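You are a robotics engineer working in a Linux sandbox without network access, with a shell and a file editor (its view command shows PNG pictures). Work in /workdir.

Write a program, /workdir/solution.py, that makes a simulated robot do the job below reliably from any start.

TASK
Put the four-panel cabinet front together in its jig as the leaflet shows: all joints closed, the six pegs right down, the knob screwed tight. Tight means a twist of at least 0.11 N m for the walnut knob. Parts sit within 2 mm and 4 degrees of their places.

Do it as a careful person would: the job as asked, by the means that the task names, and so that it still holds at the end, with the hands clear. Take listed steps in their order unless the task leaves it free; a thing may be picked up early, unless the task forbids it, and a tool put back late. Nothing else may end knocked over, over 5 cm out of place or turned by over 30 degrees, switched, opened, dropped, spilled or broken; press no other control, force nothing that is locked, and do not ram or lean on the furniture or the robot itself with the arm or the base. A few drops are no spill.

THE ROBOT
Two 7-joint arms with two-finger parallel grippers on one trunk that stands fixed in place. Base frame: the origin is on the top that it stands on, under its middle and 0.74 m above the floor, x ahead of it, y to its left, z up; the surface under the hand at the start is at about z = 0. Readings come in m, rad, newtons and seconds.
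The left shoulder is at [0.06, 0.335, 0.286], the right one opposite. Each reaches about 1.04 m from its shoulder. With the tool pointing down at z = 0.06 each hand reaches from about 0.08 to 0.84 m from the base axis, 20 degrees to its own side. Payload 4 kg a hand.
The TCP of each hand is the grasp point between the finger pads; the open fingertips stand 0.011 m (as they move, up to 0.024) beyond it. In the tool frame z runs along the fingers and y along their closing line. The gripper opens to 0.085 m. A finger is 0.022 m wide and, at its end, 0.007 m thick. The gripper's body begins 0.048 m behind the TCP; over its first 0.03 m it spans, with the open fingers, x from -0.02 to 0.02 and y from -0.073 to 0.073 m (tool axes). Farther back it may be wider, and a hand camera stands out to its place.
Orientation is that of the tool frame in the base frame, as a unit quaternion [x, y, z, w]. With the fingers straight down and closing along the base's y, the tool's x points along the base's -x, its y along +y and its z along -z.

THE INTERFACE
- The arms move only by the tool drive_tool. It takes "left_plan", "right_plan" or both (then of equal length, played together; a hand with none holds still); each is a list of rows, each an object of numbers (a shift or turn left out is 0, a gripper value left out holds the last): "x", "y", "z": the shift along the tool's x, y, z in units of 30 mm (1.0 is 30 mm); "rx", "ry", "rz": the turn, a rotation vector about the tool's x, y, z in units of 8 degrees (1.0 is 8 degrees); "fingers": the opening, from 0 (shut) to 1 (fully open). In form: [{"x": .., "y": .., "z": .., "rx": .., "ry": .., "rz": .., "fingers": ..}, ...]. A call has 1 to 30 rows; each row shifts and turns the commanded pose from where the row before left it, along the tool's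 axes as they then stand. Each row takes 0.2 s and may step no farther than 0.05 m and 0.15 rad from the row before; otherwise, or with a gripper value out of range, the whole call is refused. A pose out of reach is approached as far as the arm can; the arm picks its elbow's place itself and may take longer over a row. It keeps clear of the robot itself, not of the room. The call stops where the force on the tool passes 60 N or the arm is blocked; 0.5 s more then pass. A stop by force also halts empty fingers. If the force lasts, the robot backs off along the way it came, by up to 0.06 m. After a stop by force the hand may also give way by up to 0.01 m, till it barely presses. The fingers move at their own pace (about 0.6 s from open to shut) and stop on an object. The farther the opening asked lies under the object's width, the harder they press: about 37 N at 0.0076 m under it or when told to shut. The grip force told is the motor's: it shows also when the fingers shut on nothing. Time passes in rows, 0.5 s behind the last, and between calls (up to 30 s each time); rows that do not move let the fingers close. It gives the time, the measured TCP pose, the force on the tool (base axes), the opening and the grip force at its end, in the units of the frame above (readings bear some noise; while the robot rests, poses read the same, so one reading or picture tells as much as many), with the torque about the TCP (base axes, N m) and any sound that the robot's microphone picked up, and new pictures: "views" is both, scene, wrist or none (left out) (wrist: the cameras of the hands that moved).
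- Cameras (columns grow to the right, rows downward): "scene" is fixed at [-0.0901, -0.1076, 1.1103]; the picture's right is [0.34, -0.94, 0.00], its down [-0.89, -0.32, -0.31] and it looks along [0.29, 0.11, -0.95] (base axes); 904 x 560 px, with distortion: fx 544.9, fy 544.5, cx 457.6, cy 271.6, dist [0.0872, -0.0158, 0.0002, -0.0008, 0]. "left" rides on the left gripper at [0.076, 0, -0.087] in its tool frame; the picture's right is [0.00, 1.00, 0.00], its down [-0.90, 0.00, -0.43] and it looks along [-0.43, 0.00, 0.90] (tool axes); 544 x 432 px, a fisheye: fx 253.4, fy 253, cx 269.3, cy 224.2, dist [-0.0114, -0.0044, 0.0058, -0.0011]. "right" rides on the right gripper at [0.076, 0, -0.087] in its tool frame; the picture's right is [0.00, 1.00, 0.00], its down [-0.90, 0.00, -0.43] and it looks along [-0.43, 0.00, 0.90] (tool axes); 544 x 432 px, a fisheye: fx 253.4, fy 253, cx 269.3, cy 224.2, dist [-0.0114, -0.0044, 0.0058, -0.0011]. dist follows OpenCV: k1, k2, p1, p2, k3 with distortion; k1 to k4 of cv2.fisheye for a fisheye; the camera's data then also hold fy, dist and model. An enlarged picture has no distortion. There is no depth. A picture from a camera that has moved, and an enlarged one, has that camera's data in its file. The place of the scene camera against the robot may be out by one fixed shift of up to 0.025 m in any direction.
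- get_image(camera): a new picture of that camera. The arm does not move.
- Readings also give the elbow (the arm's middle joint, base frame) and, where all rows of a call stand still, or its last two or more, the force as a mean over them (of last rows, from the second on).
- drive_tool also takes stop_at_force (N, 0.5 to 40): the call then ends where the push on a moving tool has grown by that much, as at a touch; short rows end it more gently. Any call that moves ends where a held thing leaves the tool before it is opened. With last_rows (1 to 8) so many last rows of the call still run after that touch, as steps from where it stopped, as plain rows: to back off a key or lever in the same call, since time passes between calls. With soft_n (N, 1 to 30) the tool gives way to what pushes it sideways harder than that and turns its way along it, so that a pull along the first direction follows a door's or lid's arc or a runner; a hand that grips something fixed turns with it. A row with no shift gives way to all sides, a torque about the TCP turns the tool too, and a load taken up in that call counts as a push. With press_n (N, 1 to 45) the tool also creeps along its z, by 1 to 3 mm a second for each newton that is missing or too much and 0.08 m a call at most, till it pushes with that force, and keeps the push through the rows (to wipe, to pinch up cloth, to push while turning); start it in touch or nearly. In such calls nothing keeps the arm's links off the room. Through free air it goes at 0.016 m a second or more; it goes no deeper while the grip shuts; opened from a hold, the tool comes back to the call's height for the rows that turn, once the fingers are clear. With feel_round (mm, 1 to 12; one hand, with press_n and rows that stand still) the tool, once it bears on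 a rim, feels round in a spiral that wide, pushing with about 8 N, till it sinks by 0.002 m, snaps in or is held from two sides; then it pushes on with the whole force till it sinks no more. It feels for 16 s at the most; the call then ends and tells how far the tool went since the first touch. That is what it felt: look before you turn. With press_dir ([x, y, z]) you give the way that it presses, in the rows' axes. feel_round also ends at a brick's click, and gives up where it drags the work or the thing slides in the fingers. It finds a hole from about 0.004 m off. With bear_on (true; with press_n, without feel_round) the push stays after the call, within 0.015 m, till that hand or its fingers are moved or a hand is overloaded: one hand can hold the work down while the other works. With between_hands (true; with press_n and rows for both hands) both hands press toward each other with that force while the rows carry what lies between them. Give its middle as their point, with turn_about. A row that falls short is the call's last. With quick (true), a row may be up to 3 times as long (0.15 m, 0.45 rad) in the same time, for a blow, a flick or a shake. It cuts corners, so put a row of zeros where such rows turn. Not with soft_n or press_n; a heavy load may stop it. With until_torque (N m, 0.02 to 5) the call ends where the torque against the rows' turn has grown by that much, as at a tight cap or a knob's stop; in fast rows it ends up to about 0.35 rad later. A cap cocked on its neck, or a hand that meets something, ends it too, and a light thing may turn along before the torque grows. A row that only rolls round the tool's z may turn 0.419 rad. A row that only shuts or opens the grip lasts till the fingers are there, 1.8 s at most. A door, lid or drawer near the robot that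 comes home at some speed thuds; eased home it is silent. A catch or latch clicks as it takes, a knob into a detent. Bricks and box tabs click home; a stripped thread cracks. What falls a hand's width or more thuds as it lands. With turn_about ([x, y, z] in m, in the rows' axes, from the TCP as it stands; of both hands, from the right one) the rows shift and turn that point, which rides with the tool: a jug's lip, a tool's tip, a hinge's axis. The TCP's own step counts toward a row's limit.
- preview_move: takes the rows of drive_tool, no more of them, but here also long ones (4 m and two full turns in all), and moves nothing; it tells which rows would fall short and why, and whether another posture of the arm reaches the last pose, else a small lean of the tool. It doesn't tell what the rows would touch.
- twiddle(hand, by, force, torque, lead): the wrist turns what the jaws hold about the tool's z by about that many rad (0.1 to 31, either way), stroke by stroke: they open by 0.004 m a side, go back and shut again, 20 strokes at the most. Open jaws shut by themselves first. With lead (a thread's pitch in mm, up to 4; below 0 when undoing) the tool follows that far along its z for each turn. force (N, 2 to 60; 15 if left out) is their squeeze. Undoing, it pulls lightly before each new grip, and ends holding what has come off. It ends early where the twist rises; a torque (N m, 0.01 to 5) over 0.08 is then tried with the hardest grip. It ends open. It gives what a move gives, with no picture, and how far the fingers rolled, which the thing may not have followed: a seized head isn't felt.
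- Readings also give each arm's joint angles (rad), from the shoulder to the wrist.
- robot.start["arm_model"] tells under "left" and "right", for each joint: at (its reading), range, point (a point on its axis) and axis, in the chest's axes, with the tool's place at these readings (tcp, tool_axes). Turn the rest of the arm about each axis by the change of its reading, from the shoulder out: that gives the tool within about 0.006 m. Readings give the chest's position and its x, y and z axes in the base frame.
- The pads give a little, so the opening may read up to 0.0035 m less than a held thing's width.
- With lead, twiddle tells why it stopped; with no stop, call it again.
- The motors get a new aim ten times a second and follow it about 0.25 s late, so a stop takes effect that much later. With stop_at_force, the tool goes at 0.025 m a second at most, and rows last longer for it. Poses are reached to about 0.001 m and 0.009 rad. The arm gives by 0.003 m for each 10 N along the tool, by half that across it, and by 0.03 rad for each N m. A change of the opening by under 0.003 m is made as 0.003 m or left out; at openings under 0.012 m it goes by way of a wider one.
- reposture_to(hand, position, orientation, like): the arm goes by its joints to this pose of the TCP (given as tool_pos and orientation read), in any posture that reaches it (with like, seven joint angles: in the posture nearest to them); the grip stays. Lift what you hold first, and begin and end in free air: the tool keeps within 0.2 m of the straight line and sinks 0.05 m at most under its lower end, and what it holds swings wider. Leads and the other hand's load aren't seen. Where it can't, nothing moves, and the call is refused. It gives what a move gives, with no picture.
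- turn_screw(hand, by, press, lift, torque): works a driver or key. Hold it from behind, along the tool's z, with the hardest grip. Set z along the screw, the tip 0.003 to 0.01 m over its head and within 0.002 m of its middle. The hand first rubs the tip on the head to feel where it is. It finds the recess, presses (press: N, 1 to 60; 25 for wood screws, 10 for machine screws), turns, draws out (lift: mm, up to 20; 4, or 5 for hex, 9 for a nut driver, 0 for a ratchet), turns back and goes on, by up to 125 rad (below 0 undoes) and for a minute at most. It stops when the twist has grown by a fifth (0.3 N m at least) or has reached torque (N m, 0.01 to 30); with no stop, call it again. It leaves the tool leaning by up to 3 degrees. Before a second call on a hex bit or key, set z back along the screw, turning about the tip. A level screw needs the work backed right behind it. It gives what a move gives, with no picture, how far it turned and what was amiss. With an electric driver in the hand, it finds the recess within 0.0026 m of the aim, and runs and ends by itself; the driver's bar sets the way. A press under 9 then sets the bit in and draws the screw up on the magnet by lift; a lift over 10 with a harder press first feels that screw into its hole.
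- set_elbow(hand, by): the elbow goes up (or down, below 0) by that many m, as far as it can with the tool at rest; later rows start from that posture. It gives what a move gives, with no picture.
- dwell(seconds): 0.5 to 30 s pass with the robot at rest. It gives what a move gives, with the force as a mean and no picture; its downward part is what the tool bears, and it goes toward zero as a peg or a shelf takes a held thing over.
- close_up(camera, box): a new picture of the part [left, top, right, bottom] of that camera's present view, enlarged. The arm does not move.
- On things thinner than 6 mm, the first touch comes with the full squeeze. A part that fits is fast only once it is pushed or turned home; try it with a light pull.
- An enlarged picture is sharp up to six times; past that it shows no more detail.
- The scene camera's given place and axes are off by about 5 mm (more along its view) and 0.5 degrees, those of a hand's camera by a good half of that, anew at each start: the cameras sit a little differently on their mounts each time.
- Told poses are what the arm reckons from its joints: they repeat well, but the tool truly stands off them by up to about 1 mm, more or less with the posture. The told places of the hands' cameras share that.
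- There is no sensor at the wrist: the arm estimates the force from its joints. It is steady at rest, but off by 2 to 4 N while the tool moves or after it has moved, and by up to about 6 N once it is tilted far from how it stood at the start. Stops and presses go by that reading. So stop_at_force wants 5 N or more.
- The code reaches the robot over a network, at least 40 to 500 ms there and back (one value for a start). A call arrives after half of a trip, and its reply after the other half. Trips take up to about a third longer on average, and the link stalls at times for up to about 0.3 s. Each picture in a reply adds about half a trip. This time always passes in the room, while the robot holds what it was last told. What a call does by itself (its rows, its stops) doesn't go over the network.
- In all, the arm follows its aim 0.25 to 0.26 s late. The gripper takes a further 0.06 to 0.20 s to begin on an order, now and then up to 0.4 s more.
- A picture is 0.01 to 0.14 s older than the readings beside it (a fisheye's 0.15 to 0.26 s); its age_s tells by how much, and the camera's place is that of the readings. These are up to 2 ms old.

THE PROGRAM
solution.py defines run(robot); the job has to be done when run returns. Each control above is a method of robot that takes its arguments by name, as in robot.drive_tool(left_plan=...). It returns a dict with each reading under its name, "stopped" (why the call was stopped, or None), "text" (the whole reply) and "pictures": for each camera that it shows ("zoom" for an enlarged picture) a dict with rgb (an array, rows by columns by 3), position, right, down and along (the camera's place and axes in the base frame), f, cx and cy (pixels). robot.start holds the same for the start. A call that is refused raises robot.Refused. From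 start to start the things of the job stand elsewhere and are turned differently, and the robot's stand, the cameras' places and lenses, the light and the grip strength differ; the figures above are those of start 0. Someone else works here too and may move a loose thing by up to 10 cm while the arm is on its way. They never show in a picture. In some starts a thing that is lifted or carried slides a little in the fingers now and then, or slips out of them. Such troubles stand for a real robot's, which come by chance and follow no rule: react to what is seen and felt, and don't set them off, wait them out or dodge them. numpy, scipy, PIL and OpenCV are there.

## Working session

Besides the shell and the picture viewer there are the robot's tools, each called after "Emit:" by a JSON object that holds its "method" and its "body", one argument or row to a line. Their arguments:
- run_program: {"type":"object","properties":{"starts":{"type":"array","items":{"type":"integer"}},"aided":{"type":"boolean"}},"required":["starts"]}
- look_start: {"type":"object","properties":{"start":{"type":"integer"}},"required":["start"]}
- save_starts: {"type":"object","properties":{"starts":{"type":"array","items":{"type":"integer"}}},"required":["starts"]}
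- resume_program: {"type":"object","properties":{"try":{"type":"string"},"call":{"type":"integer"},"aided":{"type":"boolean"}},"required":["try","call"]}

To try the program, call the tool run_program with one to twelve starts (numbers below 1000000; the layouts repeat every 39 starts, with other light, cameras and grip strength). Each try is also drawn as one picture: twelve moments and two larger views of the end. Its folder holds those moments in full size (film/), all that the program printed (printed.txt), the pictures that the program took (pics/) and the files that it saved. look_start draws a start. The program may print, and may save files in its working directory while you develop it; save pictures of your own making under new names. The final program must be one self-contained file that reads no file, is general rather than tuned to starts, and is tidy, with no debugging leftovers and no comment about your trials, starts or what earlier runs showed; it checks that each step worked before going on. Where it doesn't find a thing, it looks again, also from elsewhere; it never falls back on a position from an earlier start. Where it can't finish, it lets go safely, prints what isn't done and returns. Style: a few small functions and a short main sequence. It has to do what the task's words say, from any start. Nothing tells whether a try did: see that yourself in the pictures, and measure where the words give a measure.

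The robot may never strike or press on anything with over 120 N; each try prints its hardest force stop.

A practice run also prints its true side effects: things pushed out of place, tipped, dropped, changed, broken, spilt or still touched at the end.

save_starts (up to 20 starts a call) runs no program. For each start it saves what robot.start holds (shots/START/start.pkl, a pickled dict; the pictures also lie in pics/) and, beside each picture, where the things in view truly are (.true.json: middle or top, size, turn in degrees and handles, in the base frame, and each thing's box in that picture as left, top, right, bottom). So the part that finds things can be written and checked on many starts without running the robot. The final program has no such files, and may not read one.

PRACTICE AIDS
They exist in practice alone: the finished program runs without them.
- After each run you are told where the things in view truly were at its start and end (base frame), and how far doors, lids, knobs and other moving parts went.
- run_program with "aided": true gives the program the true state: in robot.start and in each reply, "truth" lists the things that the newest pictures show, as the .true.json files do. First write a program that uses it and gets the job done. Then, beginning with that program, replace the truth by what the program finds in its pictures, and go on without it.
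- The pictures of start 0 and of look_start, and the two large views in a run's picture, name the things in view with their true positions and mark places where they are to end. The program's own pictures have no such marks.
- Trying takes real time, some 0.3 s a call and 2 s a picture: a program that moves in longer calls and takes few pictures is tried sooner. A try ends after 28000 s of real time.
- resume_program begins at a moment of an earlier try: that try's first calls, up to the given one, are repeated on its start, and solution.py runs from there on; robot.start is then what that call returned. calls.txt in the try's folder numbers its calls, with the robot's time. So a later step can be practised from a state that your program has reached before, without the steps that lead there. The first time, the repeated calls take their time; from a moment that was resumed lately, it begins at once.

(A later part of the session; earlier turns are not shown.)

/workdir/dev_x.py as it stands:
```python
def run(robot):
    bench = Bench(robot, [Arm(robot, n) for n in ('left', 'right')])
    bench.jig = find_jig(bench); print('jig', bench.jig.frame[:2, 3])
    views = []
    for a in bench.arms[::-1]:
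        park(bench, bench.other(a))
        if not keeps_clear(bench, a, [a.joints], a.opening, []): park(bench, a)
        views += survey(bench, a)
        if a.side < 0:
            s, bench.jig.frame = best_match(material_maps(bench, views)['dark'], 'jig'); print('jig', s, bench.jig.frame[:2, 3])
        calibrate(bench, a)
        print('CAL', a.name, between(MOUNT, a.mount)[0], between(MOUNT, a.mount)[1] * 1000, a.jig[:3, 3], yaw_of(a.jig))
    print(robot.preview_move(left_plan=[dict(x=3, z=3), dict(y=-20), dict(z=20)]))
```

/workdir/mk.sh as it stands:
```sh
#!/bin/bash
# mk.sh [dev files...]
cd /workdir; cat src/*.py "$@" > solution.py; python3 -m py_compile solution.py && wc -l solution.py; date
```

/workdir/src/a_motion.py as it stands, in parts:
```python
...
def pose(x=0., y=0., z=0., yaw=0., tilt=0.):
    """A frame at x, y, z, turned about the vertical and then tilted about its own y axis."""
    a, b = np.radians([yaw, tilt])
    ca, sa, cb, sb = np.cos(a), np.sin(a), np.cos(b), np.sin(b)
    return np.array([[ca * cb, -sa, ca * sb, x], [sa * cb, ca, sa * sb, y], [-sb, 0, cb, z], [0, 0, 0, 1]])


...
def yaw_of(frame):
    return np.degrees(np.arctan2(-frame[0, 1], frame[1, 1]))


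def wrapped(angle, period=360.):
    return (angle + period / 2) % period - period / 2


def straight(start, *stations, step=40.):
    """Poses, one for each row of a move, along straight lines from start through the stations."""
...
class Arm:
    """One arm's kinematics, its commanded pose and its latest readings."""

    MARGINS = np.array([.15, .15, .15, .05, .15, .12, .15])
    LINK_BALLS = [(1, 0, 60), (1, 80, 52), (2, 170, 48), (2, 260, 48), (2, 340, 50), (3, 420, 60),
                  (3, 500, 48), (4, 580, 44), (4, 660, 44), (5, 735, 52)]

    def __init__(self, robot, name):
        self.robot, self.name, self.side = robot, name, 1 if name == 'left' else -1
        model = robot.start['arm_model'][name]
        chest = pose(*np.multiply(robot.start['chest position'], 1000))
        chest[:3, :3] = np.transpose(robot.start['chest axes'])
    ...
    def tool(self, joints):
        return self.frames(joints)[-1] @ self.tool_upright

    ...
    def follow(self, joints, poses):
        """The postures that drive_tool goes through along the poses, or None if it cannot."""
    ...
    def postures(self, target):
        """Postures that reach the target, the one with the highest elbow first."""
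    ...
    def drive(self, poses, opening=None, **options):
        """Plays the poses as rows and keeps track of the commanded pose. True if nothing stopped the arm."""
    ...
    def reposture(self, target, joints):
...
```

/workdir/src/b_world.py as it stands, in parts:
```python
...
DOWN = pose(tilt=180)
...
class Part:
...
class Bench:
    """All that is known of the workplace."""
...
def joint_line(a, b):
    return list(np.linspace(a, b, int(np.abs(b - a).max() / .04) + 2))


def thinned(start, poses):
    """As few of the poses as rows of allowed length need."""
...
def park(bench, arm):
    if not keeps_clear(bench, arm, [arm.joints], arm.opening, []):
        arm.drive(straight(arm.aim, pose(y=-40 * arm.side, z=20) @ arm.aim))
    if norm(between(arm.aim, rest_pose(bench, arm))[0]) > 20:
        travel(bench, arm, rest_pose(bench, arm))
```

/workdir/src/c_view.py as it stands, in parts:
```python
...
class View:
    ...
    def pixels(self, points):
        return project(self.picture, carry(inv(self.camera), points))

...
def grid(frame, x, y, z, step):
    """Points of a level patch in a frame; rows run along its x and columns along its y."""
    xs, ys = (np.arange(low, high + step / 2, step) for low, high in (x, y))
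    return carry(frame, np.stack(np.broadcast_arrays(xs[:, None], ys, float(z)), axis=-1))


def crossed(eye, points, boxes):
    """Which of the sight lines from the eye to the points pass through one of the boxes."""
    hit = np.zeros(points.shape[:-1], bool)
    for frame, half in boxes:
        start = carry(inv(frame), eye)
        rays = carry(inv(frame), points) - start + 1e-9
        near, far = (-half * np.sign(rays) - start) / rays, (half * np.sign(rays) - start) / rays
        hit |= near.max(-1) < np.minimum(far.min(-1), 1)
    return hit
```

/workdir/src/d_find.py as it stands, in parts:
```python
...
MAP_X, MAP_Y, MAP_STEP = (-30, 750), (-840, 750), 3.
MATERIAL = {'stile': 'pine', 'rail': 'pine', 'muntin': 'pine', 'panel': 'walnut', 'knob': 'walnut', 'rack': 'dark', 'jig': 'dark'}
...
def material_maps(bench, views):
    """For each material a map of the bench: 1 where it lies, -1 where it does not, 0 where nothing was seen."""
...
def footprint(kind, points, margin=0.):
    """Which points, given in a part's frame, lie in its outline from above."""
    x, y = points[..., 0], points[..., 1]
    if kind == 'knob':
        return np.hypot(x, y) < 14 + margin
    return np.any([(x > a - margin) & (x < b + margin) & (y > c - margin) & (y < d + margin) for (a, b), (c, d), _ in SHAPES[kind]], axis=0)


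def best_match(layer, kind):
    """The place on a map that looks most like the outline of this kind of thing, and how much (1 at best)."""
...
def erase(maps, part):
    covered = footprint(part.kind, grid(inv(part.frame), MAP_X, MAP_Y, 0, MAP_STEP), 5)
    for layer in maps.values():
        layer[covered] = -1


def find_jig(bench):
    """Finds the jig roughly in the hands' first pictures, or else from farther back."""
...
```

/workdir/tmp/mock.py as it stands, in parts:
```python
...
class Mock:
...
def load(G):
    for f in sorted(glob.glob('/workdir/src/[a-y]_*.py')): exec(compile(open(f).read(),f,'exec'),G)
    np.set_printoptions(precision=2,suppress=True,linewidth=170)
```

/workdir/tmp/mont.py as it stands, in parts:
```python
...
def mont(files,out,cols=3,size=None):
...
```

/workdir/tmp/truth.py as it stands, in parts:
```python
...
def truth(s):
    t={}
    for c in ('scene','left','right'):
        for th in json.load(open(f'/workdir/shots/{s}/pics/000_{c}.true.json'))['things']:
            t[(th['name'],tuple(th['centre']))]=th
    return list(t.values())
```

```bash
cd /workdir
grep -v "^{" runs/007_start14/printed.txt | cut -c1-210; for s in 2 16 33; do grep "^CAL\|^jig\|REPOS" runs/007_start$s/printed.txt | cut -c1-200; awk '/dq/{for(i=1;i<=NF;i++)if($i=="dq")printf "%s ",$(i+1)}' runs/007_start$s/printed.txt; echo; done; grep "^{" runs/007_start14/printed.txt | cut -c1-600
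```

```text
jig [321.  -3.]
     8.1 l rows 31 to [380. 560. 400.] err [-0.7  0.4 -0.4] [-4.  1.  3.] q [-0.35 -0.13  0.24  1.77  0.05  1.06 -0.05] dq 0.02 w 85.1 F [ 0.8 -2.3 -1.7]  
    15.5 r REPOSTURE [-2.24 -0.77 -1.28  1.66 -0.74  1.71 -2.21] -> [-0.03  0.41  0.    1.41 -0.    1.32  0.03] got [-0.05  0.41 -0.02  1.41  0.01  1.32  0.02] 
    16.5 r rows  1 to [ 533.8 -343.   283. ] err [ 0.3 -0.1  0.2] [ 2. -2. -6.] q [-0.05  0.41 -0.02  1.41  0.01  1.32  0.02] dq 0.00 w 85.1 F [1.2 0.7 1.5]  
    18.7 r rows  5 to [ 363.8 -363.   283. ] err [ 0.   0.2 -0.2] [ 2. -4. -6.] q [-0.12  0.03 -0.01  1.92 -0.    1.2   0.11] dq 0.01 w 85.1 F [ 3.1 -0.4  0.8]  
    20.6 r rows  3 to [ 223.8 -363.   283. ] err [-0.3  0.4 -0.2] [ 2. -4. -6.] q [-0.16 -0.33  0.03  2.2   0.01  1.27  0.18] dq 0.00 w 85.1 F [1.8 0.2 1.6]  
    24.2 r rows  8 to [183.8 -63.  283. ] err [ 1.1 -0.  -0.1] [ 4. -2. -6.] q [ 0.28  0.04 -0.86  1.92  0.03  1.2  -1.16] dq 0.03 w 85.1 F [0.6 0.5 0.7]  
jig 0.42916035652160645 [312.   3.]
    28.0 r rows  5 to [235.8   3.  113. ] err [0.7 0.2 0.8] [ 2.  6. -4.] q [ 0.64  0.52 -0.61  2.    0.42  0.74 -1.5 ] dq 0.03 w 85.1 F [ 2.1 -0.5 -0.2]  
    30.6 r rows  6 to [288.1 -80.9 133. ] err [ 0.48 -0.12  0.  ] [ 3. -1. -1.] q [ 0.16  0.49 -0.9   2.1   0.54  0.8  -0.6 ] dq 0.01 w 85.1 F [0.4 0.  1.9]  
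    36.1 r REPOSTURE [ 0.16  0.49 -0.9   2.1   0.54  0.8  -0.6 ] -> [ 0.73  0.23  0.    1.96 -0.    0.95  0.84] got [0.74 0.23 0.01 1.95 0.   0.96 0.84] 
    37.1 r rows  1 to [322.  -93.2 203. ] err [-0.1 -0.1  0.3] [-4.  1. -3.] q [0.74 0.24 0.01 1.95 0.   0.96 0.84] dq 0.01 w 85.1 F [ 0.7  0.3 -0.2]  
    40.8 r rows 12 to [345.8  63.  213. ] err [ 0.  -0.1 -0.2] [ 2. -2. -4.] q [ 1.14  0.5   0.31  1.52 -0.16  1.14 -0.8 ] dq 0.01 w 85.1 F [ 1.4  0.8 -0.4]  
    43.5 r rows  6 to [288.1  86.9 133. ] err [ 0.28 -0.78  0.1 ] [ 1.  2. -0.] q [ 1.36  0.6   0.46  1.68 -0.32  0.93 -1.57] dq 0.01 w 85.1 F [1.5 0.4 0.4]  
    46.1 r rows  7 to [322.   99.2 203. ] err [ 0.3  0.2 -0.1] [-0.  3.  1.] q [ 1.44  0.61  0.71  1.48 -0.41  1.2  -2.24] dq 0.01 w 85.1 F [ 2.7  0.9 -1.1]  
CAL right [-1.13  1.35 -3.34] [ 0.68 -1.45  0.59] [311.76   2.11  -0.  ] -0.14404156373179247
    50.4 r rows 15 to [ 380.  -417.9  400. ] err [ 0.4  -1.11 -0.1 ] [-4. -3.  4.] q [ 0.69 -0.39  0.58  1.89  0.4   1.18 -0.44] dq 0.02 w 85.1 F [ 2.5 -0.1  0.4]  
    53.3 l rows  7 to [533.8 342.1 283. ] err [-0.8   1.39  0.4 ] [ 0. -0.  4.] q [-0.04  0.41 -0.01  1.41  0.01  1.32  0.02] dq 0.01 w 85.1 F [-1.6 -1.1 -1.1]  
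    56.3 l rows  5 to [363.8 362.1 283. ] err [ 0.   -0.01  0.7 ] [0. 2. 4.] q [-0.11  0.03 -0.    1.91  0.    1.2   0.11] dq 0.00 w 85.1 F [-1.1  0.2 -1. ]  
    58.1 l rows  3 to [223.8 362.1 283. ] err [-0.8  -0.51 -0.6 ] [-0. -6.  4.] q [-0.15 -0.33  0.04  2.2   0.01  1.27  0.17] dq 0.01 w 85.1 F [-1.3 -1.6 -1.8]  
    61.2 l rows  8 to [183.8  62.1 283. ] err [-0.4  -0.71  0.2 ] [-0. -4.  4.] q [ 0.31  0.04 -0.85  1.92  0.04  1.2  -1.17] dq 0.04 w 85.1 F [-1.  -0.7 -2.2]  
    63.4 l rows  5 to [235.6   2.1 113. ] err [ 0.94 -0.51 -0.1 ] [-4.  2.  2.] q [ 0.64  0.51 -0.6   2.02  0.42  0.73 -1.5 ] dq 0.03 w 85.1 F [-0.2 -1.1  0.1]  
    65.8 l rows  6 to [288.   85.9 133. ] err [ 0.85 -0.91  0.5 ] [-0.  4. -3.] q [ 0.15  0.48 -0.9   2.1   0.53  0.8  -0.58] dq 0.01 w 85.1 F [-0.7 -0.8 -2. ]  
    71.4 l REPOSTURE [ 0.15  0.48 -0.9   2.1   0.53  0.8  -0.58] -> [ 0.72  0.23  0.    1.97 -0.    0.95  0.85] got [ 0.69  0.23 -0.04  1.96  0.01  0.95  0.84] 
    72.4 l rows  1 to [321.8  98.3 203. ] err [ 0.89 -0.08  0.2 ] [ 3.  3. -1.] q [ 0.69  0.23 -0.04  1.96  0.01  0.95  0.84] dq 0.01 w 85.1 F [ 0.4 -0.7 -2.3]  
    76.0 l rows 12 to [345.4 -58.2 213. ] err [ 0.59 -0.53  0.2 ] [ 4. -0. -4.] q [ 1.11  0.5   0.27  1.52 -0.13  1.14 -0.81] dq 0.01 w 85.1 F [-0.7  0.3 -0.7]  
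    78.6 l rows  7 to [287.8 -81.8 133. ] err [ 0.7  -0.45 -0.1 ] [ 0. -0.  0.] q [ 1.33  0.59  0.42  1.69 -0.29  0.92 -1.59] dq 0.01 w 85.1 F [ 0.3 -1.1  0.3]  
    81.4 l rows  7 to [321.7 -94.1 203. ] err [ 1.39 -0.38  0.3 ] [-1.  1.  3.] q [ 1.41  0.59  0.65  1.49 -0.37  1.18 -2.27] dq 0.01 w 85.1 F [-0.6 -0.5 -2.2]  
CAL left [ 1.85 -3.67 -5.88] [-1.74 -2.05 -2.47] [311.1    2.26  -0.  ] -0.030679888189700168
jig [315. -96.]
jig 0.4508571922779083 [312. -99.]
    31.5 r REPOSTURE [ 0.36  0.39 -0.7   2.26  0.43  0.62 -1.39] -> [ 0.57  0.21  0.    2.31 -0.    0.63  0.22] got [ 0.53  0.21 -0.04  2.3   0.02  0.63  0.2 ] 
CAL right [ 0.81 -0.45  0.99] [  1.99 -10.97  -3.67] [311.66 -97.6    0.  ] -0.022180161040248288
CAL left [-1.25  0.91 -3.41] [-0.41 -1.02  4.65] [311.48 -97.89   0.  ] -0.30100888805657294
0.02 0.01 0.04 0.04 0.01 0.01 0.01 0.14 0.00 0.01 0.03 0.00 0.01 0.02 0.01 0.03 0.01 0.02 0.04 0.01 0.01 0.01 0.01 0.01 
jig [ 315. -204.]
jig 0.4105782210826874 [ 312. -189.]
    29.8 r REPOSTURE [-0.72  0.35 -1.17  2.38  0.52  0.69 -0.06] -> [ 0.17  0.04  0.    2.19 -0.    0.91  1.41] got [ 0.04  0.05 -0.14  2.19  0.01  0.91  1.39] 
CAL right [ 3.61  1.9  -2.71] [-2.87  0.86  2.21] [ 311.47 -198.31   -0.  ] 0.2734620706996848
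CAL left [-0.   -1.86  1.83] [-0.72  1.61 -5.18] [ 311.58 -198.45   -0.  ] 0.21733666793842094
0.01 0.02 0.01 0.01 0.02 0.19 0.44 0.01 0.01 0.01 0.00 0.03 0.02 0.03 0.03 0.06 0.00 0.01 0.00 0.01 0.01 0.01 
jig [318.   0.]
    16.0 r REPOSTURE [ 1.97 -0.56  1.43  1.68  0.55  1.55  2.57] -> [-0.02  0.41  0.    1.41 -0.    1.32  0.02] got [-0.01  0.41  0.01  1.41 -0.    1.32  0.03] 
jig 0.4254876971244812 [315.   6.]
    33.3 r REPOSTURE [ 0.17  0.5  -0.89  2.08  0.55  0.81 -0.61] -> [ 0.73  0.24  0.    1.95 -0.    0.95  0.84] got [ 0.73  0.24 -0.01  1.94  0.    0.96  0.83] 
CAL right [ 0.4  -0.41 -0.97] [-6.84  0.3   5.76] [311.52   2.3   -0.  ] -0.15163828941636942
    62.9 l REPOSTURE [ 0.12  0.5  -0.94  2.1   0.56  0.81 -0.62] -> [ 0.72  0.23  0.    1.97 -0.    0.95  0.85] got [ 0.7   0.23 -0.02  1.97  0.    0.95  0.85] 
CAL left [-1.14 -1.79 -2.36] [-3.08  0.52  4.97] [311.65   2.62  -0.  ] 0.12261838430246919
0.01 0.00 0.00 0.01 0.03 0.02 0.01 0.00 0.01 0.01 0.01 0.00 0.01 0.01 0.01 0.05 0.01 0.01 0.01 0.02 0.03 0.01 
{'stopped': None, 'text': "left hand would fall short: row 2, 3 (row 2: the arm would meet the robot's body; short by 0.359 m and 0.0 rad; another posture of the arm reaches the last pose)", 'left hand would fall short': "row 2, 3 (row 2: the arm would meet the robot's body; short by 0.359 m and 0.0 rad; another posture of the arm reaches the last pose)", 'truth': [{'name': 'plain stile', 'centre': [0.381, 0.228, 0.01], 'size': [0.276, 0.032, 0.02], 'yaw': -9.0, 'tilt': 0, 'foot_top_z': [0.0, 0.02]}, {'name': 'knob stile', 'centre': [0.395, 0.307, 0.014], 'size': [0.276, 0.032, 0.028], 'yaw': 
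```

```bash
cd /workdir; grep -h -B1 "dq 0.[1-9]" runs/007_start*/printed.txt | cut -c1-170; cat >> tmp/mock.py <<'E'
def read_views(run,G):
    import types
    out=[];f=open(f'/workdir/runs/{run}/views.pkl','rb')
    while True:
        try: r=pickle.load(f)
        except EOFError: break
        v=G['View'].__new__(G['View']);v.__dict__.update(r);v.arm=types.SimpleNamespace(name=r['arm']);v.n=len(out);out.append(v)
    return out
def rgb_at(v,P):
    import cv2
    return cv2.remap(v.picture['rgb'],v.pixels(P).astype(np.float32),None,cv2.INTER_LINEAR)[...,::-1].copy()
E
cat > tmp/t6.py <<'E'
import sys;sys.path.insert(0,'tmp');from mock import *;from mont import mont
load(globals())
J=pickle.load(open('tmp/jigs.pkl','rb'));ims=[];raw=[]
for s in (14,16):
    V=[v for v in read_views(f'007_start{s}',globals()) if 'survey' in v.tag]
    bench=Bench(None,[],Part('jig',J[s]))
    t=time.time();M=material_maps(bench,V);print(time.time()-t,[v.bench_colour for v in V])
    ims.append(((np.dstack([M['dark'],M['pine'],M['walnut']])+1)*127).astype(np.uint8)[::-1,::-1])
    raw+=[v.picture['rgb'][...,::-1] for v in V]
mont(ims,'tmp/a.jpg',2,900);mont(raw[:8],'tmp/b.jpg',4,400)
E
python3 tmp/t6.py
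```

```text
jig 0.4105782210826874 [ 312. -189.]
    22.0 r rows  5 to [ 235.8 -189.   113. ] err [ 0.6 -0.1  0.5] [-0.  4.  2.] q [ 0.19  0.23 -0.55  2.45  0.24  0.51 -0.94] dq 0.19 w 85.1 F [ 1.6 -1.   1.2]  
    24.7 r rows  6 to [ 288.1 -272.9  133. ] err [-0.42  0.18  0.  ] [2. 1. 0.] q [-0.72  0.35 -1.17  2.38  0.52  0.69 -0.06] dq 0.44 w 85.1 F [0.7 0.2 1.7]  
--
jig 0.4508571922779083 [312. -99.]
    25.7 r rows  5 to [235.8 -99.  113. ] err [0.5 0.3 0.1] [ 2. -0. -4.] q [ 0.36  0.39 -0.7   2.26  0.43  0.62 -1.39] dq 0.14 w 85.0 F [0.8 0.7 1.3]  
1.3955495357513428 [array([ 5.19, -0.08, -0.01]), array([ 5.14, -0.08, -0.01]), array([ 5.1 , -0.07, -0.01]), array([ 5.21, -0.07, -0.01]), array([ 4.98, -0.11, -0.  ]), array([ 5.14, -0.1 , -0.  ]), array([ 5.2, -0.1, -0. ]), array([ 4.97, -0.11, -0.  ])]
1.3323240280151367 [array([ 4.95, -0.08,  0.01]), array([ 4.98, -0.08,  0.01]), array([ 5.07, -0.07,  0.01]), array([ 5.03, -0.08,  0.01]), array([4.81, 0.03, 0.01]), array([5.08, 0.03, 0.01]), array([5.06, 0.03, 0.01]), array([4.89, 0.03, 0.01])]
```

View /workdir/tmp/a.jpg

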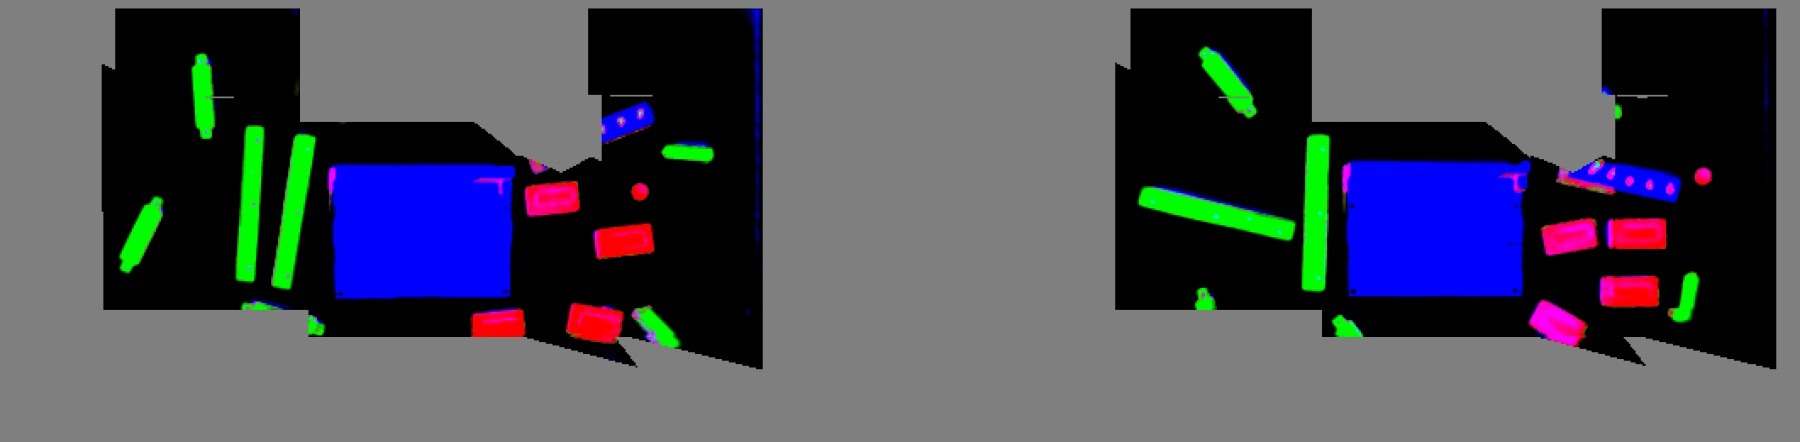

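View /workdir/tmp/b.jpg

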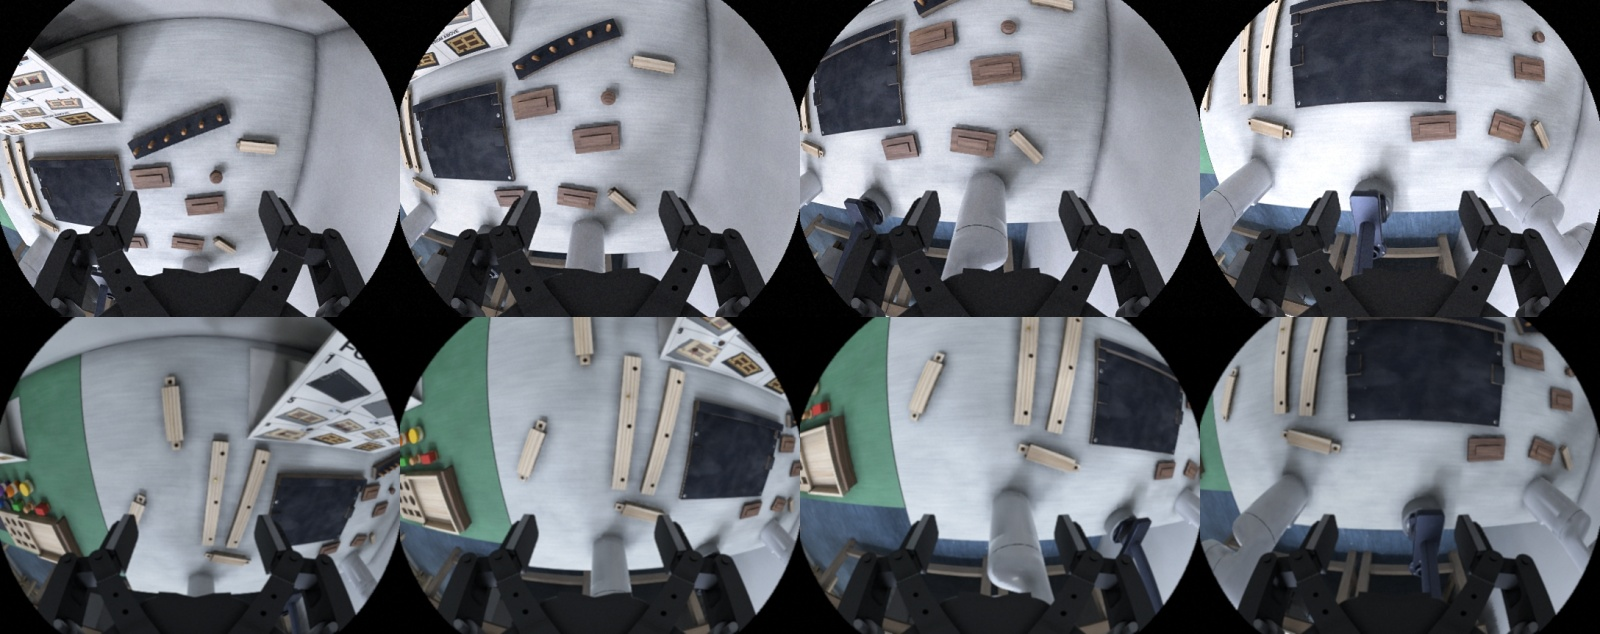

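```bash
cd /workdir; sed -i 's/hit |= near.max(-1) < np.minimum(far.min(-1), 1)/hit |= np.maximum(near.max(-1), 0) < np.minimum(far.min(-1), 1)/' src/c_view.py
cat > dev_x.py <<'E'
def run(robot):
    bench = Bench(robot, [Arm(robot, n) for n in ('left', 'right')])
    bench.jig = find_jig(bench)
    a = bench.arms[0]; a.limits = a.limits + a.MARGINS[:, None] * [-.9, .9]
    park(bench, bench.arms[1])
    def T(r, az=0, z=90, yaw=180): return pose(60 + r * np.cos(np.radians(az)), 330 + r * np.sin(np.radians(az)), z, yaw) @ DOWN
    def go(*p):
        poses = straight(a.aim, *p); pred = a.follow(a.joints, poses); a.drive(poses); print('      pred', pred[-1] if pred else None)
    for sw in (0, 1, 2):
        t = T(380); q = list(a.postures(t))[sw]; a.reposture(t, q)
        for r in (330, 300, 280, 260):
            print('R', r); go(T(r))
            if sw == 0: a.drive([a.aim] * 5); go(T(r, z=60), T(r))
        go(T(380))
    t = T(450); a.reposture(t, next(a.postures(t)))
    print('direct'); go(T(265)); go(T(265, z=55), T(265)); go(T(450))
    t = T(450, yaw=180 + 130); a.reposture(t, next(a.postures(t)))
    for y in (150, 160, 170, 180, 190, 200, 210):
        print('Y', y); go(T(450, yaw=180 + y)); a.drive([a.aim] * 3)
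    print(' ' * 2500)
E
./mk.sh dev_log.py dev_x.py
```

```text
627 solution.py
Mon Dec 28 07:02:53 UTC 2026
```

Emit:
{"method": "run_program", "body": {
  "starts": [16],
  "aided": true
}}

```text
start 16: the program ran to its end; ended at 72 s after 46 calls; force stops 0; side effects: none; picture: runs/008_start16/film.png
truly, at the start (base frame, m): plain stile middle [0.374, 0.014, 0.01], turned -2.0 degrees; knob stile middle [0.372, 0.19, 0.014], turned -103.0 degrees; end rail middle [0.129, -0.061, 0.01], turned 126.0 degrees; double-grooved rail middle [0.607, 0.173, 0.01], turned 130.0 degrees; end rail middle [0.167, 0.2, 0.01], turned 103.0 degrees; muntin bar middle [0.22, -0.649, 0.01], turned -10.0 degrees; raised panel middle [0.331, -0.443, 0.01], turned -80.0 degrees; raised panel middle [0.173, -0.42, 0.01], turned -119.0 degrees; muntin bar middle [0.575, -0.489, 0.01], turned 55.0 degrees; raised panel middle [0.337, -0.563, 0.01], turned -90.0 degrees; raised panel middle [0.232, -0.548, 0.01], turned -90.0 degrees; draw peg middle [0.452, -0.443, 0.029], turned -102.0 degrees; draw peg middle [0.444, -0.477, 0.029], turned -102.0 degrees; draw peg middle [0.436, -0.511, 0.029], turned -102.0 degrees; draw peg middle [0.429, -0.545, 0.029], turned -102.0 degrees; draw peg middle [0.421, -0.58, 0.029], turned -102.0 degrees
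truly, at the end (base frame, m): plain stile middle [0.374, 0.014, 0.01], turned -2.0 degrees; knob stile middle [0.372, 0.19, 0.014], turned -103.0 degrees; end rail middle [0.129, -0.061, 0.01], turned 126.0 degrees; double-grooved rail middle [0.607, 0.173, 0.01], turned 130.0 degrees; end rail middle [0.167, 0.2, 0.01], turned 103.0 degrees; muntin bar middle [0.22, -0.649, 0.01], turned -10.0 degrees; raised panel middle [0.331, -0.443, 0.01], turned -80.0 degrees; raised panel middle [0.173, -0.42, 0.01], turned -119.0 degrees; muntin bar middle [0.575, -0.489, 0.01], turned 55.0 degrees; raised panel middle [0.337, -0.563, 0.01], turned -90.0 degrees; raised panel middle [0.232, -0.548, 0.01], turned -90.0 degrees; draw peg middle [0.452, -0.443, 0.029], turned -102.0 degrees; draw peg middle [0.444, -0.477, 0.029], turned -102.0 degrees; draw peg middle [0.436, -0.511, 0.029], turned -102.0 degrees; draw peg middle [0.429, -0.545, 0.029], turned -102.0 degrees; draw peg middle [0.421, -0.58, 0.029], turned -102.0 degrees
```

```bash
cd /workdir; sed -e 's/err.* q / q /' -e 's/ w 8.*//' runs/008_start16/printed.txt | cut -c1-170
```

```text
     5.2 r rows 21 to [ 380. -624.  400.]  q [-0.05 -0.05  0.67  1.7   0.05  1.05 -0.04] dq 0.02
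    12.8 l REPOSTURE [ 0.84  0.64  0.11  0.79 -0.07  1.7   2.38] -> [-0.    0.49 -0.    2.04  0.    0.61  0.  ] got [-0.    0.49  0.01  2.04 -0.01  0.61  0.02] 
R 330
    13.8 l rows  2 to [390. 330.  90.]  q [-0.01  0.41  0.    2.2  -0.01  0.53  0.02] dq 0.01
      pred [ 0.    0.42  0.01  2.19 -0.01  0.53  0.01]
    15.4 l rows  5 to [390. 330.  90.]  q [-0.01  0.42  0.    2.19 -0.01  0.53  0.02] dq 0.01
    16.4 l rows  2 to [390. 330.  90.]  q [-0.01  0.42  0.    2.2  -0.01  0.53  0.02] dq 0.01
      pred [ 0.    0.42  0.01  2.19 -0.01  0.53  0.01]
R 300
    17.2 l rows  1 to [360. 330.  90.]  q [-0.01  0.37  0.    2.29 -0.01  0.48  0.02] dq 0.01
      pred [ 0.    0.37  0.01  2.29 -0.01  0.48  0.01]
    18.8 l rows  5 to [360. 330.  90.]  q [-0.01  0.37  0.    2.29 -0.01  0.48  0.02] dq 0.01
    19.8 l rows  2 to [360. 330.  90.]  q [-0.01  0.37  0.    2.29 -0.01  0.48  0.02] dq 0.01
      pred [ 0.    0.37  0.01  2.28 -0.01  0.48  0.01]
R 280
    20.5 l rows  1 to [340. 330.  90.]  q [-0.01  0.34  0.    2.35 -0.01  0.45  0.02] dq 0.01
      pred [-0.    0.34  0.01  2.34 -0.01  0.45  0.01]
    22.1 l rows  5 to [340. 330.  90.]  q [-0.01  0.35  0.    2.34 -0.01  0.45  0.02] dq 0.01
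    23.1 l rows  2 to [340. 330.  90.]  q [-0.01  0.34  0.    2.35 -0.01  0.45  0.02] dq 0.01
      pred [ 0.    0.34  0.01  2.34 -0.01  0.45  0.01]
R 260
    23.9 l rows  1 to [320. 330.  90.]  q [-0.01  0.31  0.    2.4  -0.01  0.42  0.02] dq 0.01
      pred [-0.    0.31  0.01  2.4  -0.    0.42  0.01]
    25.5 l rows  5 to [320. 330.  90.]  q [-0.01  0.32  0.    2.4  -0.01  0.42  0.02] dq 0.01
    26.5 l rows  2 to [320. 330.  90.]  q [-0.01  0.31  0.    2.4  -0.01  0.42  0.02] dq 0.01
      pred [ 0.    0.31  0.01  2.4  -0.01  0.42  0.01]
    27.9 l rows  4 to [440. 330.  90.]  q [-0.    0.49  0.01  2.03 -0.01  0.62  0.02] dq 0.01
      pred [ 0.    0.49  0.01  2.04 -0.01  0.61  0.01]
    29.9 l REPOSTURE [-0.    0.49  0.01  2.03 -0.01  0.62  0.02] -> [ 0.36  0.52  0.5   2.05 -0.4   0.66  0.41] got [ 0.35  0.52  0.47  2.05 -0.37  0.66  0.37] 
R 330
    30.9 l rows  2 to [390. 330.  90.]  q [ 0.36  0.44  0.47  2.21 -0.36  0.57  0.38] dq 0.01
      pred [ 0.36  0.44  0.47  2.21 -0.37  0.57  0.39]
R 300
    31.7 l rows  1 to [360. 330.  90.]  q [ 0.37  0.39  0.47  2.3  -0.35  0.52  0.38] dq 0.01
      pred [ 0.37  0.39  0.47  2.3  -0.36  0.52  0.39]
R 280
    32.5 l rows  1 to [340. 330.  90.]  q [ 0.38  0.36  0.47  2.36 -0.34  0.48  0.38] dq 0.01
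      pred [ 0.37  0.36  0.47  2.36 -0.35  0.49  0.39]
R 260
    33.3 l rows  1 to [320. 330.  90.]  q [ 0.38  0.33  0.47  2.42 -0.34  0.45  0.38] dq 0.01
      pred [ 0.38  0.33  0.47  2.42 -0.34  0.45  0.39]
    34.7 l rows  4 to [440. 330.  90.]  q [ 0.34  0.52  0.47  2.05 -0.37  0.66  0.38] dq 0.02
      pred [ 0.33  0.52  0.46  2.05 -0.36  0.65  0.37]
    37.9 l REPOSTURE [ 0.34  0.52  0.47  2.05 -0.37  0.66  0.38] -> [-0.36  0.55 -0.49  2.02  0.42  0.66 -0.4 ] got [-0.34  0.55 -0.47  2.02  0.39  0.67 -0.38] 
R 330
    38.9 l rows  2 to [390. 330.  90.]  q [-0.36  0.47 -0.47  2.18  0.39  0.58 -0.39] dq 0.01
      pred [-0.36  0.47 -0.47  2.18  0.39  0.57 -0.4 ]
R 300
    39.6 l rows  1 to [360. 330.  90.]  q [-0.37  0.42 -0.47  2.27  0.38  0.53 -0.39] dq 0.01
      pred [-0.37  0.42 -0.47  2.27  0.38  0.52 -0.4 ]
R 280
    40.4 l rows  1 to [340. 330.  90.]  q [-0.38  0.39 -0.47  2.33  0.38  0.49 -0.39] dq 0.01
      pred [-0.38  0.39 -0.47  2.33  0.38  0.49 -0.4 ]
R 260
    41.2 l rows  1 to [320. 330.  90.]  q [-0.38  0.36 -0.47  2.39  0.37  0.46 -0.4 ] dq 0.01
      pred [-0.39  0.36 -0.47  2.39  0.37  0.46 -0.4 ]
    42.6 l rows  4 to [440. 330.  90.]  q [-0.34  0.55 -0.47  2.01  0.39  0.67 -0.37] dq 0.02
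      pred [-0.33  0.54 -0.45  2.02  0.38  0.66 -0.37]
    44.6 l REPOSTURE [-0.34  0.55 -0.47  2.01  0.39  0.67 -0.37] -> [-0.    0.6  -0.    1.8   0.    0.74  0.  ] got [-0.    0.6  -0.    1.8   0.    0.73  0.  ] 
direct
    46.2 l rows  5 to [325. 330.  90.]  q [-0.01  0.32 -0.01  2.4   0.01  0.42 -0.01] dq 0.01
      pred [-0.01  0.32 -0.01  2.39  0.01  0.43 -0.  ]
    47.2 l rows  2 to [325. 330.  90.]  q [-0.01  0.32 -0.01  2.39  0.01  0.43 -0.01] dq 0.00
      pred [-0.02  0.32 -0.01  2.39  0.01  0.43 -0.01]
    48.8 l rows  5 to [510. 330.  90.]  q [-0.    0.61 -0.    1.8   0.    0.74  0.  ] dq 0.01
      pred [-0.    0.6  -0.    1.8   0.    0.74  0.  ]
    56.2 l REPOSTURE [-0.    0.61 -0.    1.8   0.    0.74  0.  ] -> [-0.    0.6   0.    1.8  -0.    0.74 -2.27] got [-0.01  0.6  -0.01  1.8   0.01  0.73 -2.27] 
Y 150
    57.4 l rows  3 to [510. 330.  90.]  q [ 0.05  0.6   0.08  1.8  -0.06  0.74 -2.56] dq 0.01
      pred [ 0.06  0.6   0.09  1.8  -0.08  0.74 -2.55]
    58.6 l rows  3 to [510. 330.  90.]  q [ 0.05  0.6   0.08  1.8  -0.06  0.74 -2.56] dq 0.00
Y 160
    59.5 l rows  2 to [510. 330.  90.]  q [ 0.09  0.6   0.13  1.81 -0.11  0.74 -2.69] dq 0.01
      pred [ 0.08  0.6   0.13  1.81 -0.11  0.74 -2.69]
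    60.7 l rows  3 to [510. 330.  90.]  q [ 0.09  0.6   0.13  1.81 -0.11  0.74 -2.69] dq 0.00
Y 170
    61.8 l rows  2 to [510. 330.  90.]  q [ 0.12  0.6   0.18  1.81 -0.15  0.74 -2.82] dq 0.01
      pred [ 0.12  0.6   0.18  1.81 -0.15  0.74 -2.83]
    63.0 l rows  3 to [510. 330.  90.]  q [ 0.12  0.6   0.18  1.81 -0.15  0.74 -2.82] dq 0.00
Y 180
    64.0 l rows  2 to [510. 330.  90.]  q [ 0.24  0.62  0.36  1.81 -0.3   0.76 -2.87] dq 0.13
      pred [ 0.15  0.61  0.23  1.81 -0.19  0.75 -2.96]
    65.2 l rows  3 to [510. 330.  90.]  q [ 0.24  0.62  0.36  1.81 -0.3   0.76 -2.86] dq 0.00
Y 190
    66.2 l rows  2 to [510. 330.  90.]  q [ 0.35  0.64  0.54  1.82 -0.44  0.8  -2.91] dq 0.13
      pred [ 0.27  0.62  0.41  1.81 -0.34  0.77 -3.  ]
    67.4 l rows  3 to [510. 330.  90.]  q [ 0.35  0.64  0.53  1.82 -0.44  0.8  -2.91] dq 0.00
Y 200
    68.4 l rows  2 to [510. 330.  90.]  q [ 0.46  0.68  0.7   1.82 -0.57  0.85 -2.96] dq 0.12
      pred None
    69.6 l rows  3 to [510. 330.  90.]  q [ 0.46  0.68  0.7   1.82 -0.57  0.85 -2.96] dq 0.00
Y 210
    70.6 l rows  2 to [510. 330.  90.]  q [ 0.55  0.74  0.87  1.82 -0.7   0.92 -3.02] dq 0.12
      pred None
    71.8 l rows  3 to [510. 330.  90.]  q [ 0.55  0.74  0.87  1.82 -0.7   0.92 -3.02] dq 0.00
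                                                                                                                                                                          
```

```bash
cd /workdir; sed -e 's/err.* q / q /' -e 's/ w 8.*//' runs/007_start16/printed.txt | head -12 | cut -c1-150;  sed -e 's/err.* q / q /' -e 's/ w 8.*//' runs/007_start2/printed.txt | head -12 | cut -c1-150; cat > tmp/t5.py <<'E'
import sys;sys.path.insert(0,'tmp');from mock import *
load(globals())
robot=Mock(16,globals());a=Arm(robot,'right');a.limits=a.limits+[-1,1]
q=np.array([ 0.19,0.23,-0.55,2.45,0.24,0.51,-0.94]);T=pose(288.1,-272.9,133,-135)@DOWN
g=next(a.postures(T));P=thinned(a.tool(q),[a.tool(x) for x in joint_line(q,g)[1:]]+[T]);print(np.array(a.follow(q,P)))
E
python3 tmp/t5.py
```

```text
jig [ 315. -204.]
     7.1 l rows 30 to [380. 560. 400.]  q [ 0.29 -0.2   0.74  1.78  0.22  1.09 -0.22] dq 0.01
    12.7 r rows 25 to [ 533.8 -544.   283. ]  q [-0.32  0.53  0.19  1.23 -0.1   1.4   0.5 ] dq 0.02
    15.0 r rows  4 to [ 363.8 -564.   283. ]  q [-0.48  0.21  0.22  1.7  -0.05  1.24  0.71] dq 0.01
    16.6 r rows  4 to [ 223.8 -564.   283. ]  q [-0.63 -0.03  0.32  1.97  0.01  1.2   0.95] dq 0.01
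    19.1 r rows  8 to [ 183.8 -264.   283. ]  q [-0.24 -0.45 -0.38  2.22 -0.16  1.34 -0.07] dq 0.02
jig 0.4105782210826874 [ 312. -189.]
    22.0 r rows  5 to [ 235.8 -189.   113. ]  q [ 0.19  0.23 -0.55  2.45  0.24  0.51 -0.94] dq 0.19
    24.7 r rows  6 to [ 288.1 -272.9  133. ]  q [-0.72  0.35 -1.17  2.38  0.52  0.69 -0.06] dq 0.44
    29.8 r REPOSTURE [-0.72  0.35 -1.17  2.38  0.52  0.69 -0.06] -> [ 0.17  0.04  0.    2.19 -0.    0.91  1.41] got [ 0.04  0.05 -0.14  2.19  0.01  0.
    30.6 r rows  1 to [ 322.  -285.2  203. ]  q [ 0.04  0.05 -0.14  2.19  0.01  0.91  1.39] dq 0.01
    34.1 r rows 13 to [ 345.8 -129.   213. ]  q [ 0.5   0.22 -0.14  1.94  0.04  0.99 -0.65] dq 0.01
jig [315. -96.]
     7.1 l rows 30 to [380. 560. 400.]  q [ 0.33 -0.21  0.76  1.78  0.24  1.08 -0.24] dq 0.02
     8.2 r rows  2 to [ 422.  -582.9  319.6]  q [-0.43  0.32  0.26  1.44 -0.08  1.39 -2.45] dq 0.01
    13.1 r rows 21 to [ 380. -516.  400.]  q [-0.41 -0.18  0.09  1.81  0.03  1.07 -0.03] dq 0.04
    15.7 r rows  6 to [ 533.8 -436.   283. ]  q [-0.27  0.45 -0.08  1.36  0.04  1.33  0.19] dq 0.04
    18.4 r rows  5 to [ 363.8 -456.   283. ]  q [-0.44  0.09 -0.04  1.85  0.    1.21  0.4 ] dq 0.01
    20.1 r rows  4 to [ 223.8 -456.   283. ]  q [-0.55 -0.22  0.09  2.13  0.02  1.23  0.63] dq 0.01
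    22.6 r rows  8 to [ 183.8 -156.   283. ]  q [-0.23 -0.33 -0.83  2.09 -0.25  1.28 -0.5 ] dq 0.01
jig 0.4508571922779083 [312. -99.]
    25.7 r rows  5 to [235.8 -99.  113. ]  q [ 0.36  0.39 -0.7   2.26  0.43  0.62 -1.39] dq 0.14
    31.5 r REPOSTURE [ 0.36  0.39 -0.7   2.26  0.43  0.62 -1.39] -> [ 0.57  0.21  0.    2.31 -0.    0.63  0.22] got [ 0.53  0.21 -0.04  2.3   0.02  0.
    32.3 r rows  1 to [ 288.1 -182.9  133. ]  q [ 0.54  0.21 -0.04  2.3   0.02  0.63  0.2 ] dq 0.00
[[ 0.19  0.23 -0.55  2.45  0.24  0.51 -0.94]
 [ 0.09  0.23 -0.58  2.44  0.26  0.53 -0.74]
 [-0.01  0.23 -0.61  2.43  0.27  0.56 -0.53]
 [-0.12  0.23 -0.64  2.42  0.27  0.58 -0.31]
 [-0.24  0.22 -0.68  2.4   0.27  0.59 -0.08]
 [-0.34  0.21 -0.72  2.4   0.25  0.61  0.13]
 [-0.41  0.21 -0.74  2.39  0.24  0.61  0.27]]
```

```bash
cd /workdir; sed -i 's/MARGINS = np.array(\[.15, .15, .15, .05, .15, .12, .15\])/MARGINS = np.array([.15, .15, .15, .115, .15, .13, .15])/' src/a_motion.py
cat >> tmp/mock.py <<'E'
def true_parts(s,G):
    from truth import truth
    pose=G['pose'];out=[]
    for t in truth(s%39):
        n=t['name'];k=[k for k in('stile','rail','muntin','panel','peg') if k in n][0]
        out.append(G['Part'](k,pose(t['centre'][0]*1000,t['centre'][1]*1000,8*(k=='peg'),t['yaw']+90*(k=='rail')),n))
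    return out
E
cat > tmp/t6.py <<'E'
import sys;sys.path.insert(0,'tmp');from mock import *;from mont import mont
load(globals())
J=pickle.load(open('tmp/jigs.pkl','rb'));ims=[];raw=[]
for s in (2,14,16,33):
    V=[v for v in read_views(f'007_start{s}',globals()) if 'survey' in v.tag]
    bench=Bench(None,[],Part('jig',J[s]));T=true_parts(s,globals())
    t=time.time();M=material_maps(bench,V)
    im=((np.dstack([M['dark'],M['pine'],M['walnut']])+1)*100).astype(np.uint8)
    for kind,n in (('jig',1),('rack',1),('stile',2),('rail',3),('muntin',2),('panel',4),('knob',1)):
        o=[]
        for i in range(n):
            sc,f=best_match(M[MATERIAL[kind]],kind);p=Part(kind,f);erase(M,p)
            m=footprint(kind,grid(inv(f),MAP_X,MAP_Y,0,MAP_STEP)).astype(np.uint8);im[m-cv2.erode(m,None)>0]=255
            c=[q for q in T if q.kind==kind];q=min(c,key=lambda q:norm(q.frame[:2,3]-f[:2,3])) if c else p
            o.append((round(sc,2),round(norm(q.frame[:2,3]-f[:2,3])),round(wrapped(yaw_of(f)-yaw_of(q.frame),180))))
        print(s,kind,o,'next',round(best_match(M[MATERIAL[kind]],kind)[0],2))
    ims.append(im[::-1,::-1]);print(time.time()-t)
mont(ims,'tmp/a.jpg',2,900)
E
python3 tmp/t6.py
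```

```text
2 jig [(0.74, 0, 0)] next 0.28
2 rack [(0.72, 0, 0)] next 0.35
2 stile [(0.93, 1, -1), (0.6, 8, 1)] next 0.45
2 rail [(0.92, 2, 2), (0.89, 3, 1), (0.83, 4, -2)] next 0.57
2 muntin [(0.95, 2, 0), (0.9, 1, 0)] next 0.29
2 panel [(0.97, 1, -1), (0.96, 2, 2), (0.96, 1, -1), (0.96, 2, 0)] next 0.35
2 knob [(0.98, 0, 0)] next 0.26
8.443247079849243
14 jig [(0.71, 0, 0)] next 0.23
14 rack [(0.9, 0, 0)] next 0.25
14 stile [(0.94, 5, 0), (0.83, 4, 1)] next 0.47
14 rail [(0.93, 4, 0), (0.92, 4, 2), (0.86, 2, -1)] next 0.54
14 muntin [(0.9, 1, -1), (0.87, 3, 2)] next 0.32
14 panel [(0.96, 1, -1), (0.95, 3, 1), (0.94, 4, 0), (0.91, 4, 0)] next 0.36
14 knob [(0.99, 0, 0)] next 0.36
7.076783657073975
16 jig [(0.81, 0, 0)] next 0.27
16 rack [(0.63, 0, 0)] next 0.45
16 stile [(0.85, 1, -1), (0.79, 1, 0)] next 0.46
16 rail [(0.92, 2, 0), (0.9, 1, -1), (0.85, 4, 0)] next 0.55
16 muntin [(0.92, 3, -3), (0.89, 6, -2)] next 0.29
16 panel [(0.95, 5, 2), (0.94, 7, 2), (0.93, 5, 3), (0.93, 3, 0)] next 0.3
16 knob [(0.95, 0, 0)] next 0.25
7.713653802871704
33 jig [(0.73, 0, 0)] next 0.24
33 rack [(0.83, 0, 0)] next 0.36
33 stile [(0.92, 2, -1), (0.8, 3, 1)] next 0.5
33 rail [(0.92, 2, 1), (0.92, 1, 0), (0.86, 1, -1)] next 0.6
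33 muntin [(0.86, 1, -2), (0.83, 3, 0)] next 0.46
33 panel [(0.97, 3, 1), (0.97, 2, 1), (0.95, 4, 0), (0.94, 0, 0)] next 0.36
33 knob [(0.96, 0, 0)] next 0.3
8.107401132583618
```

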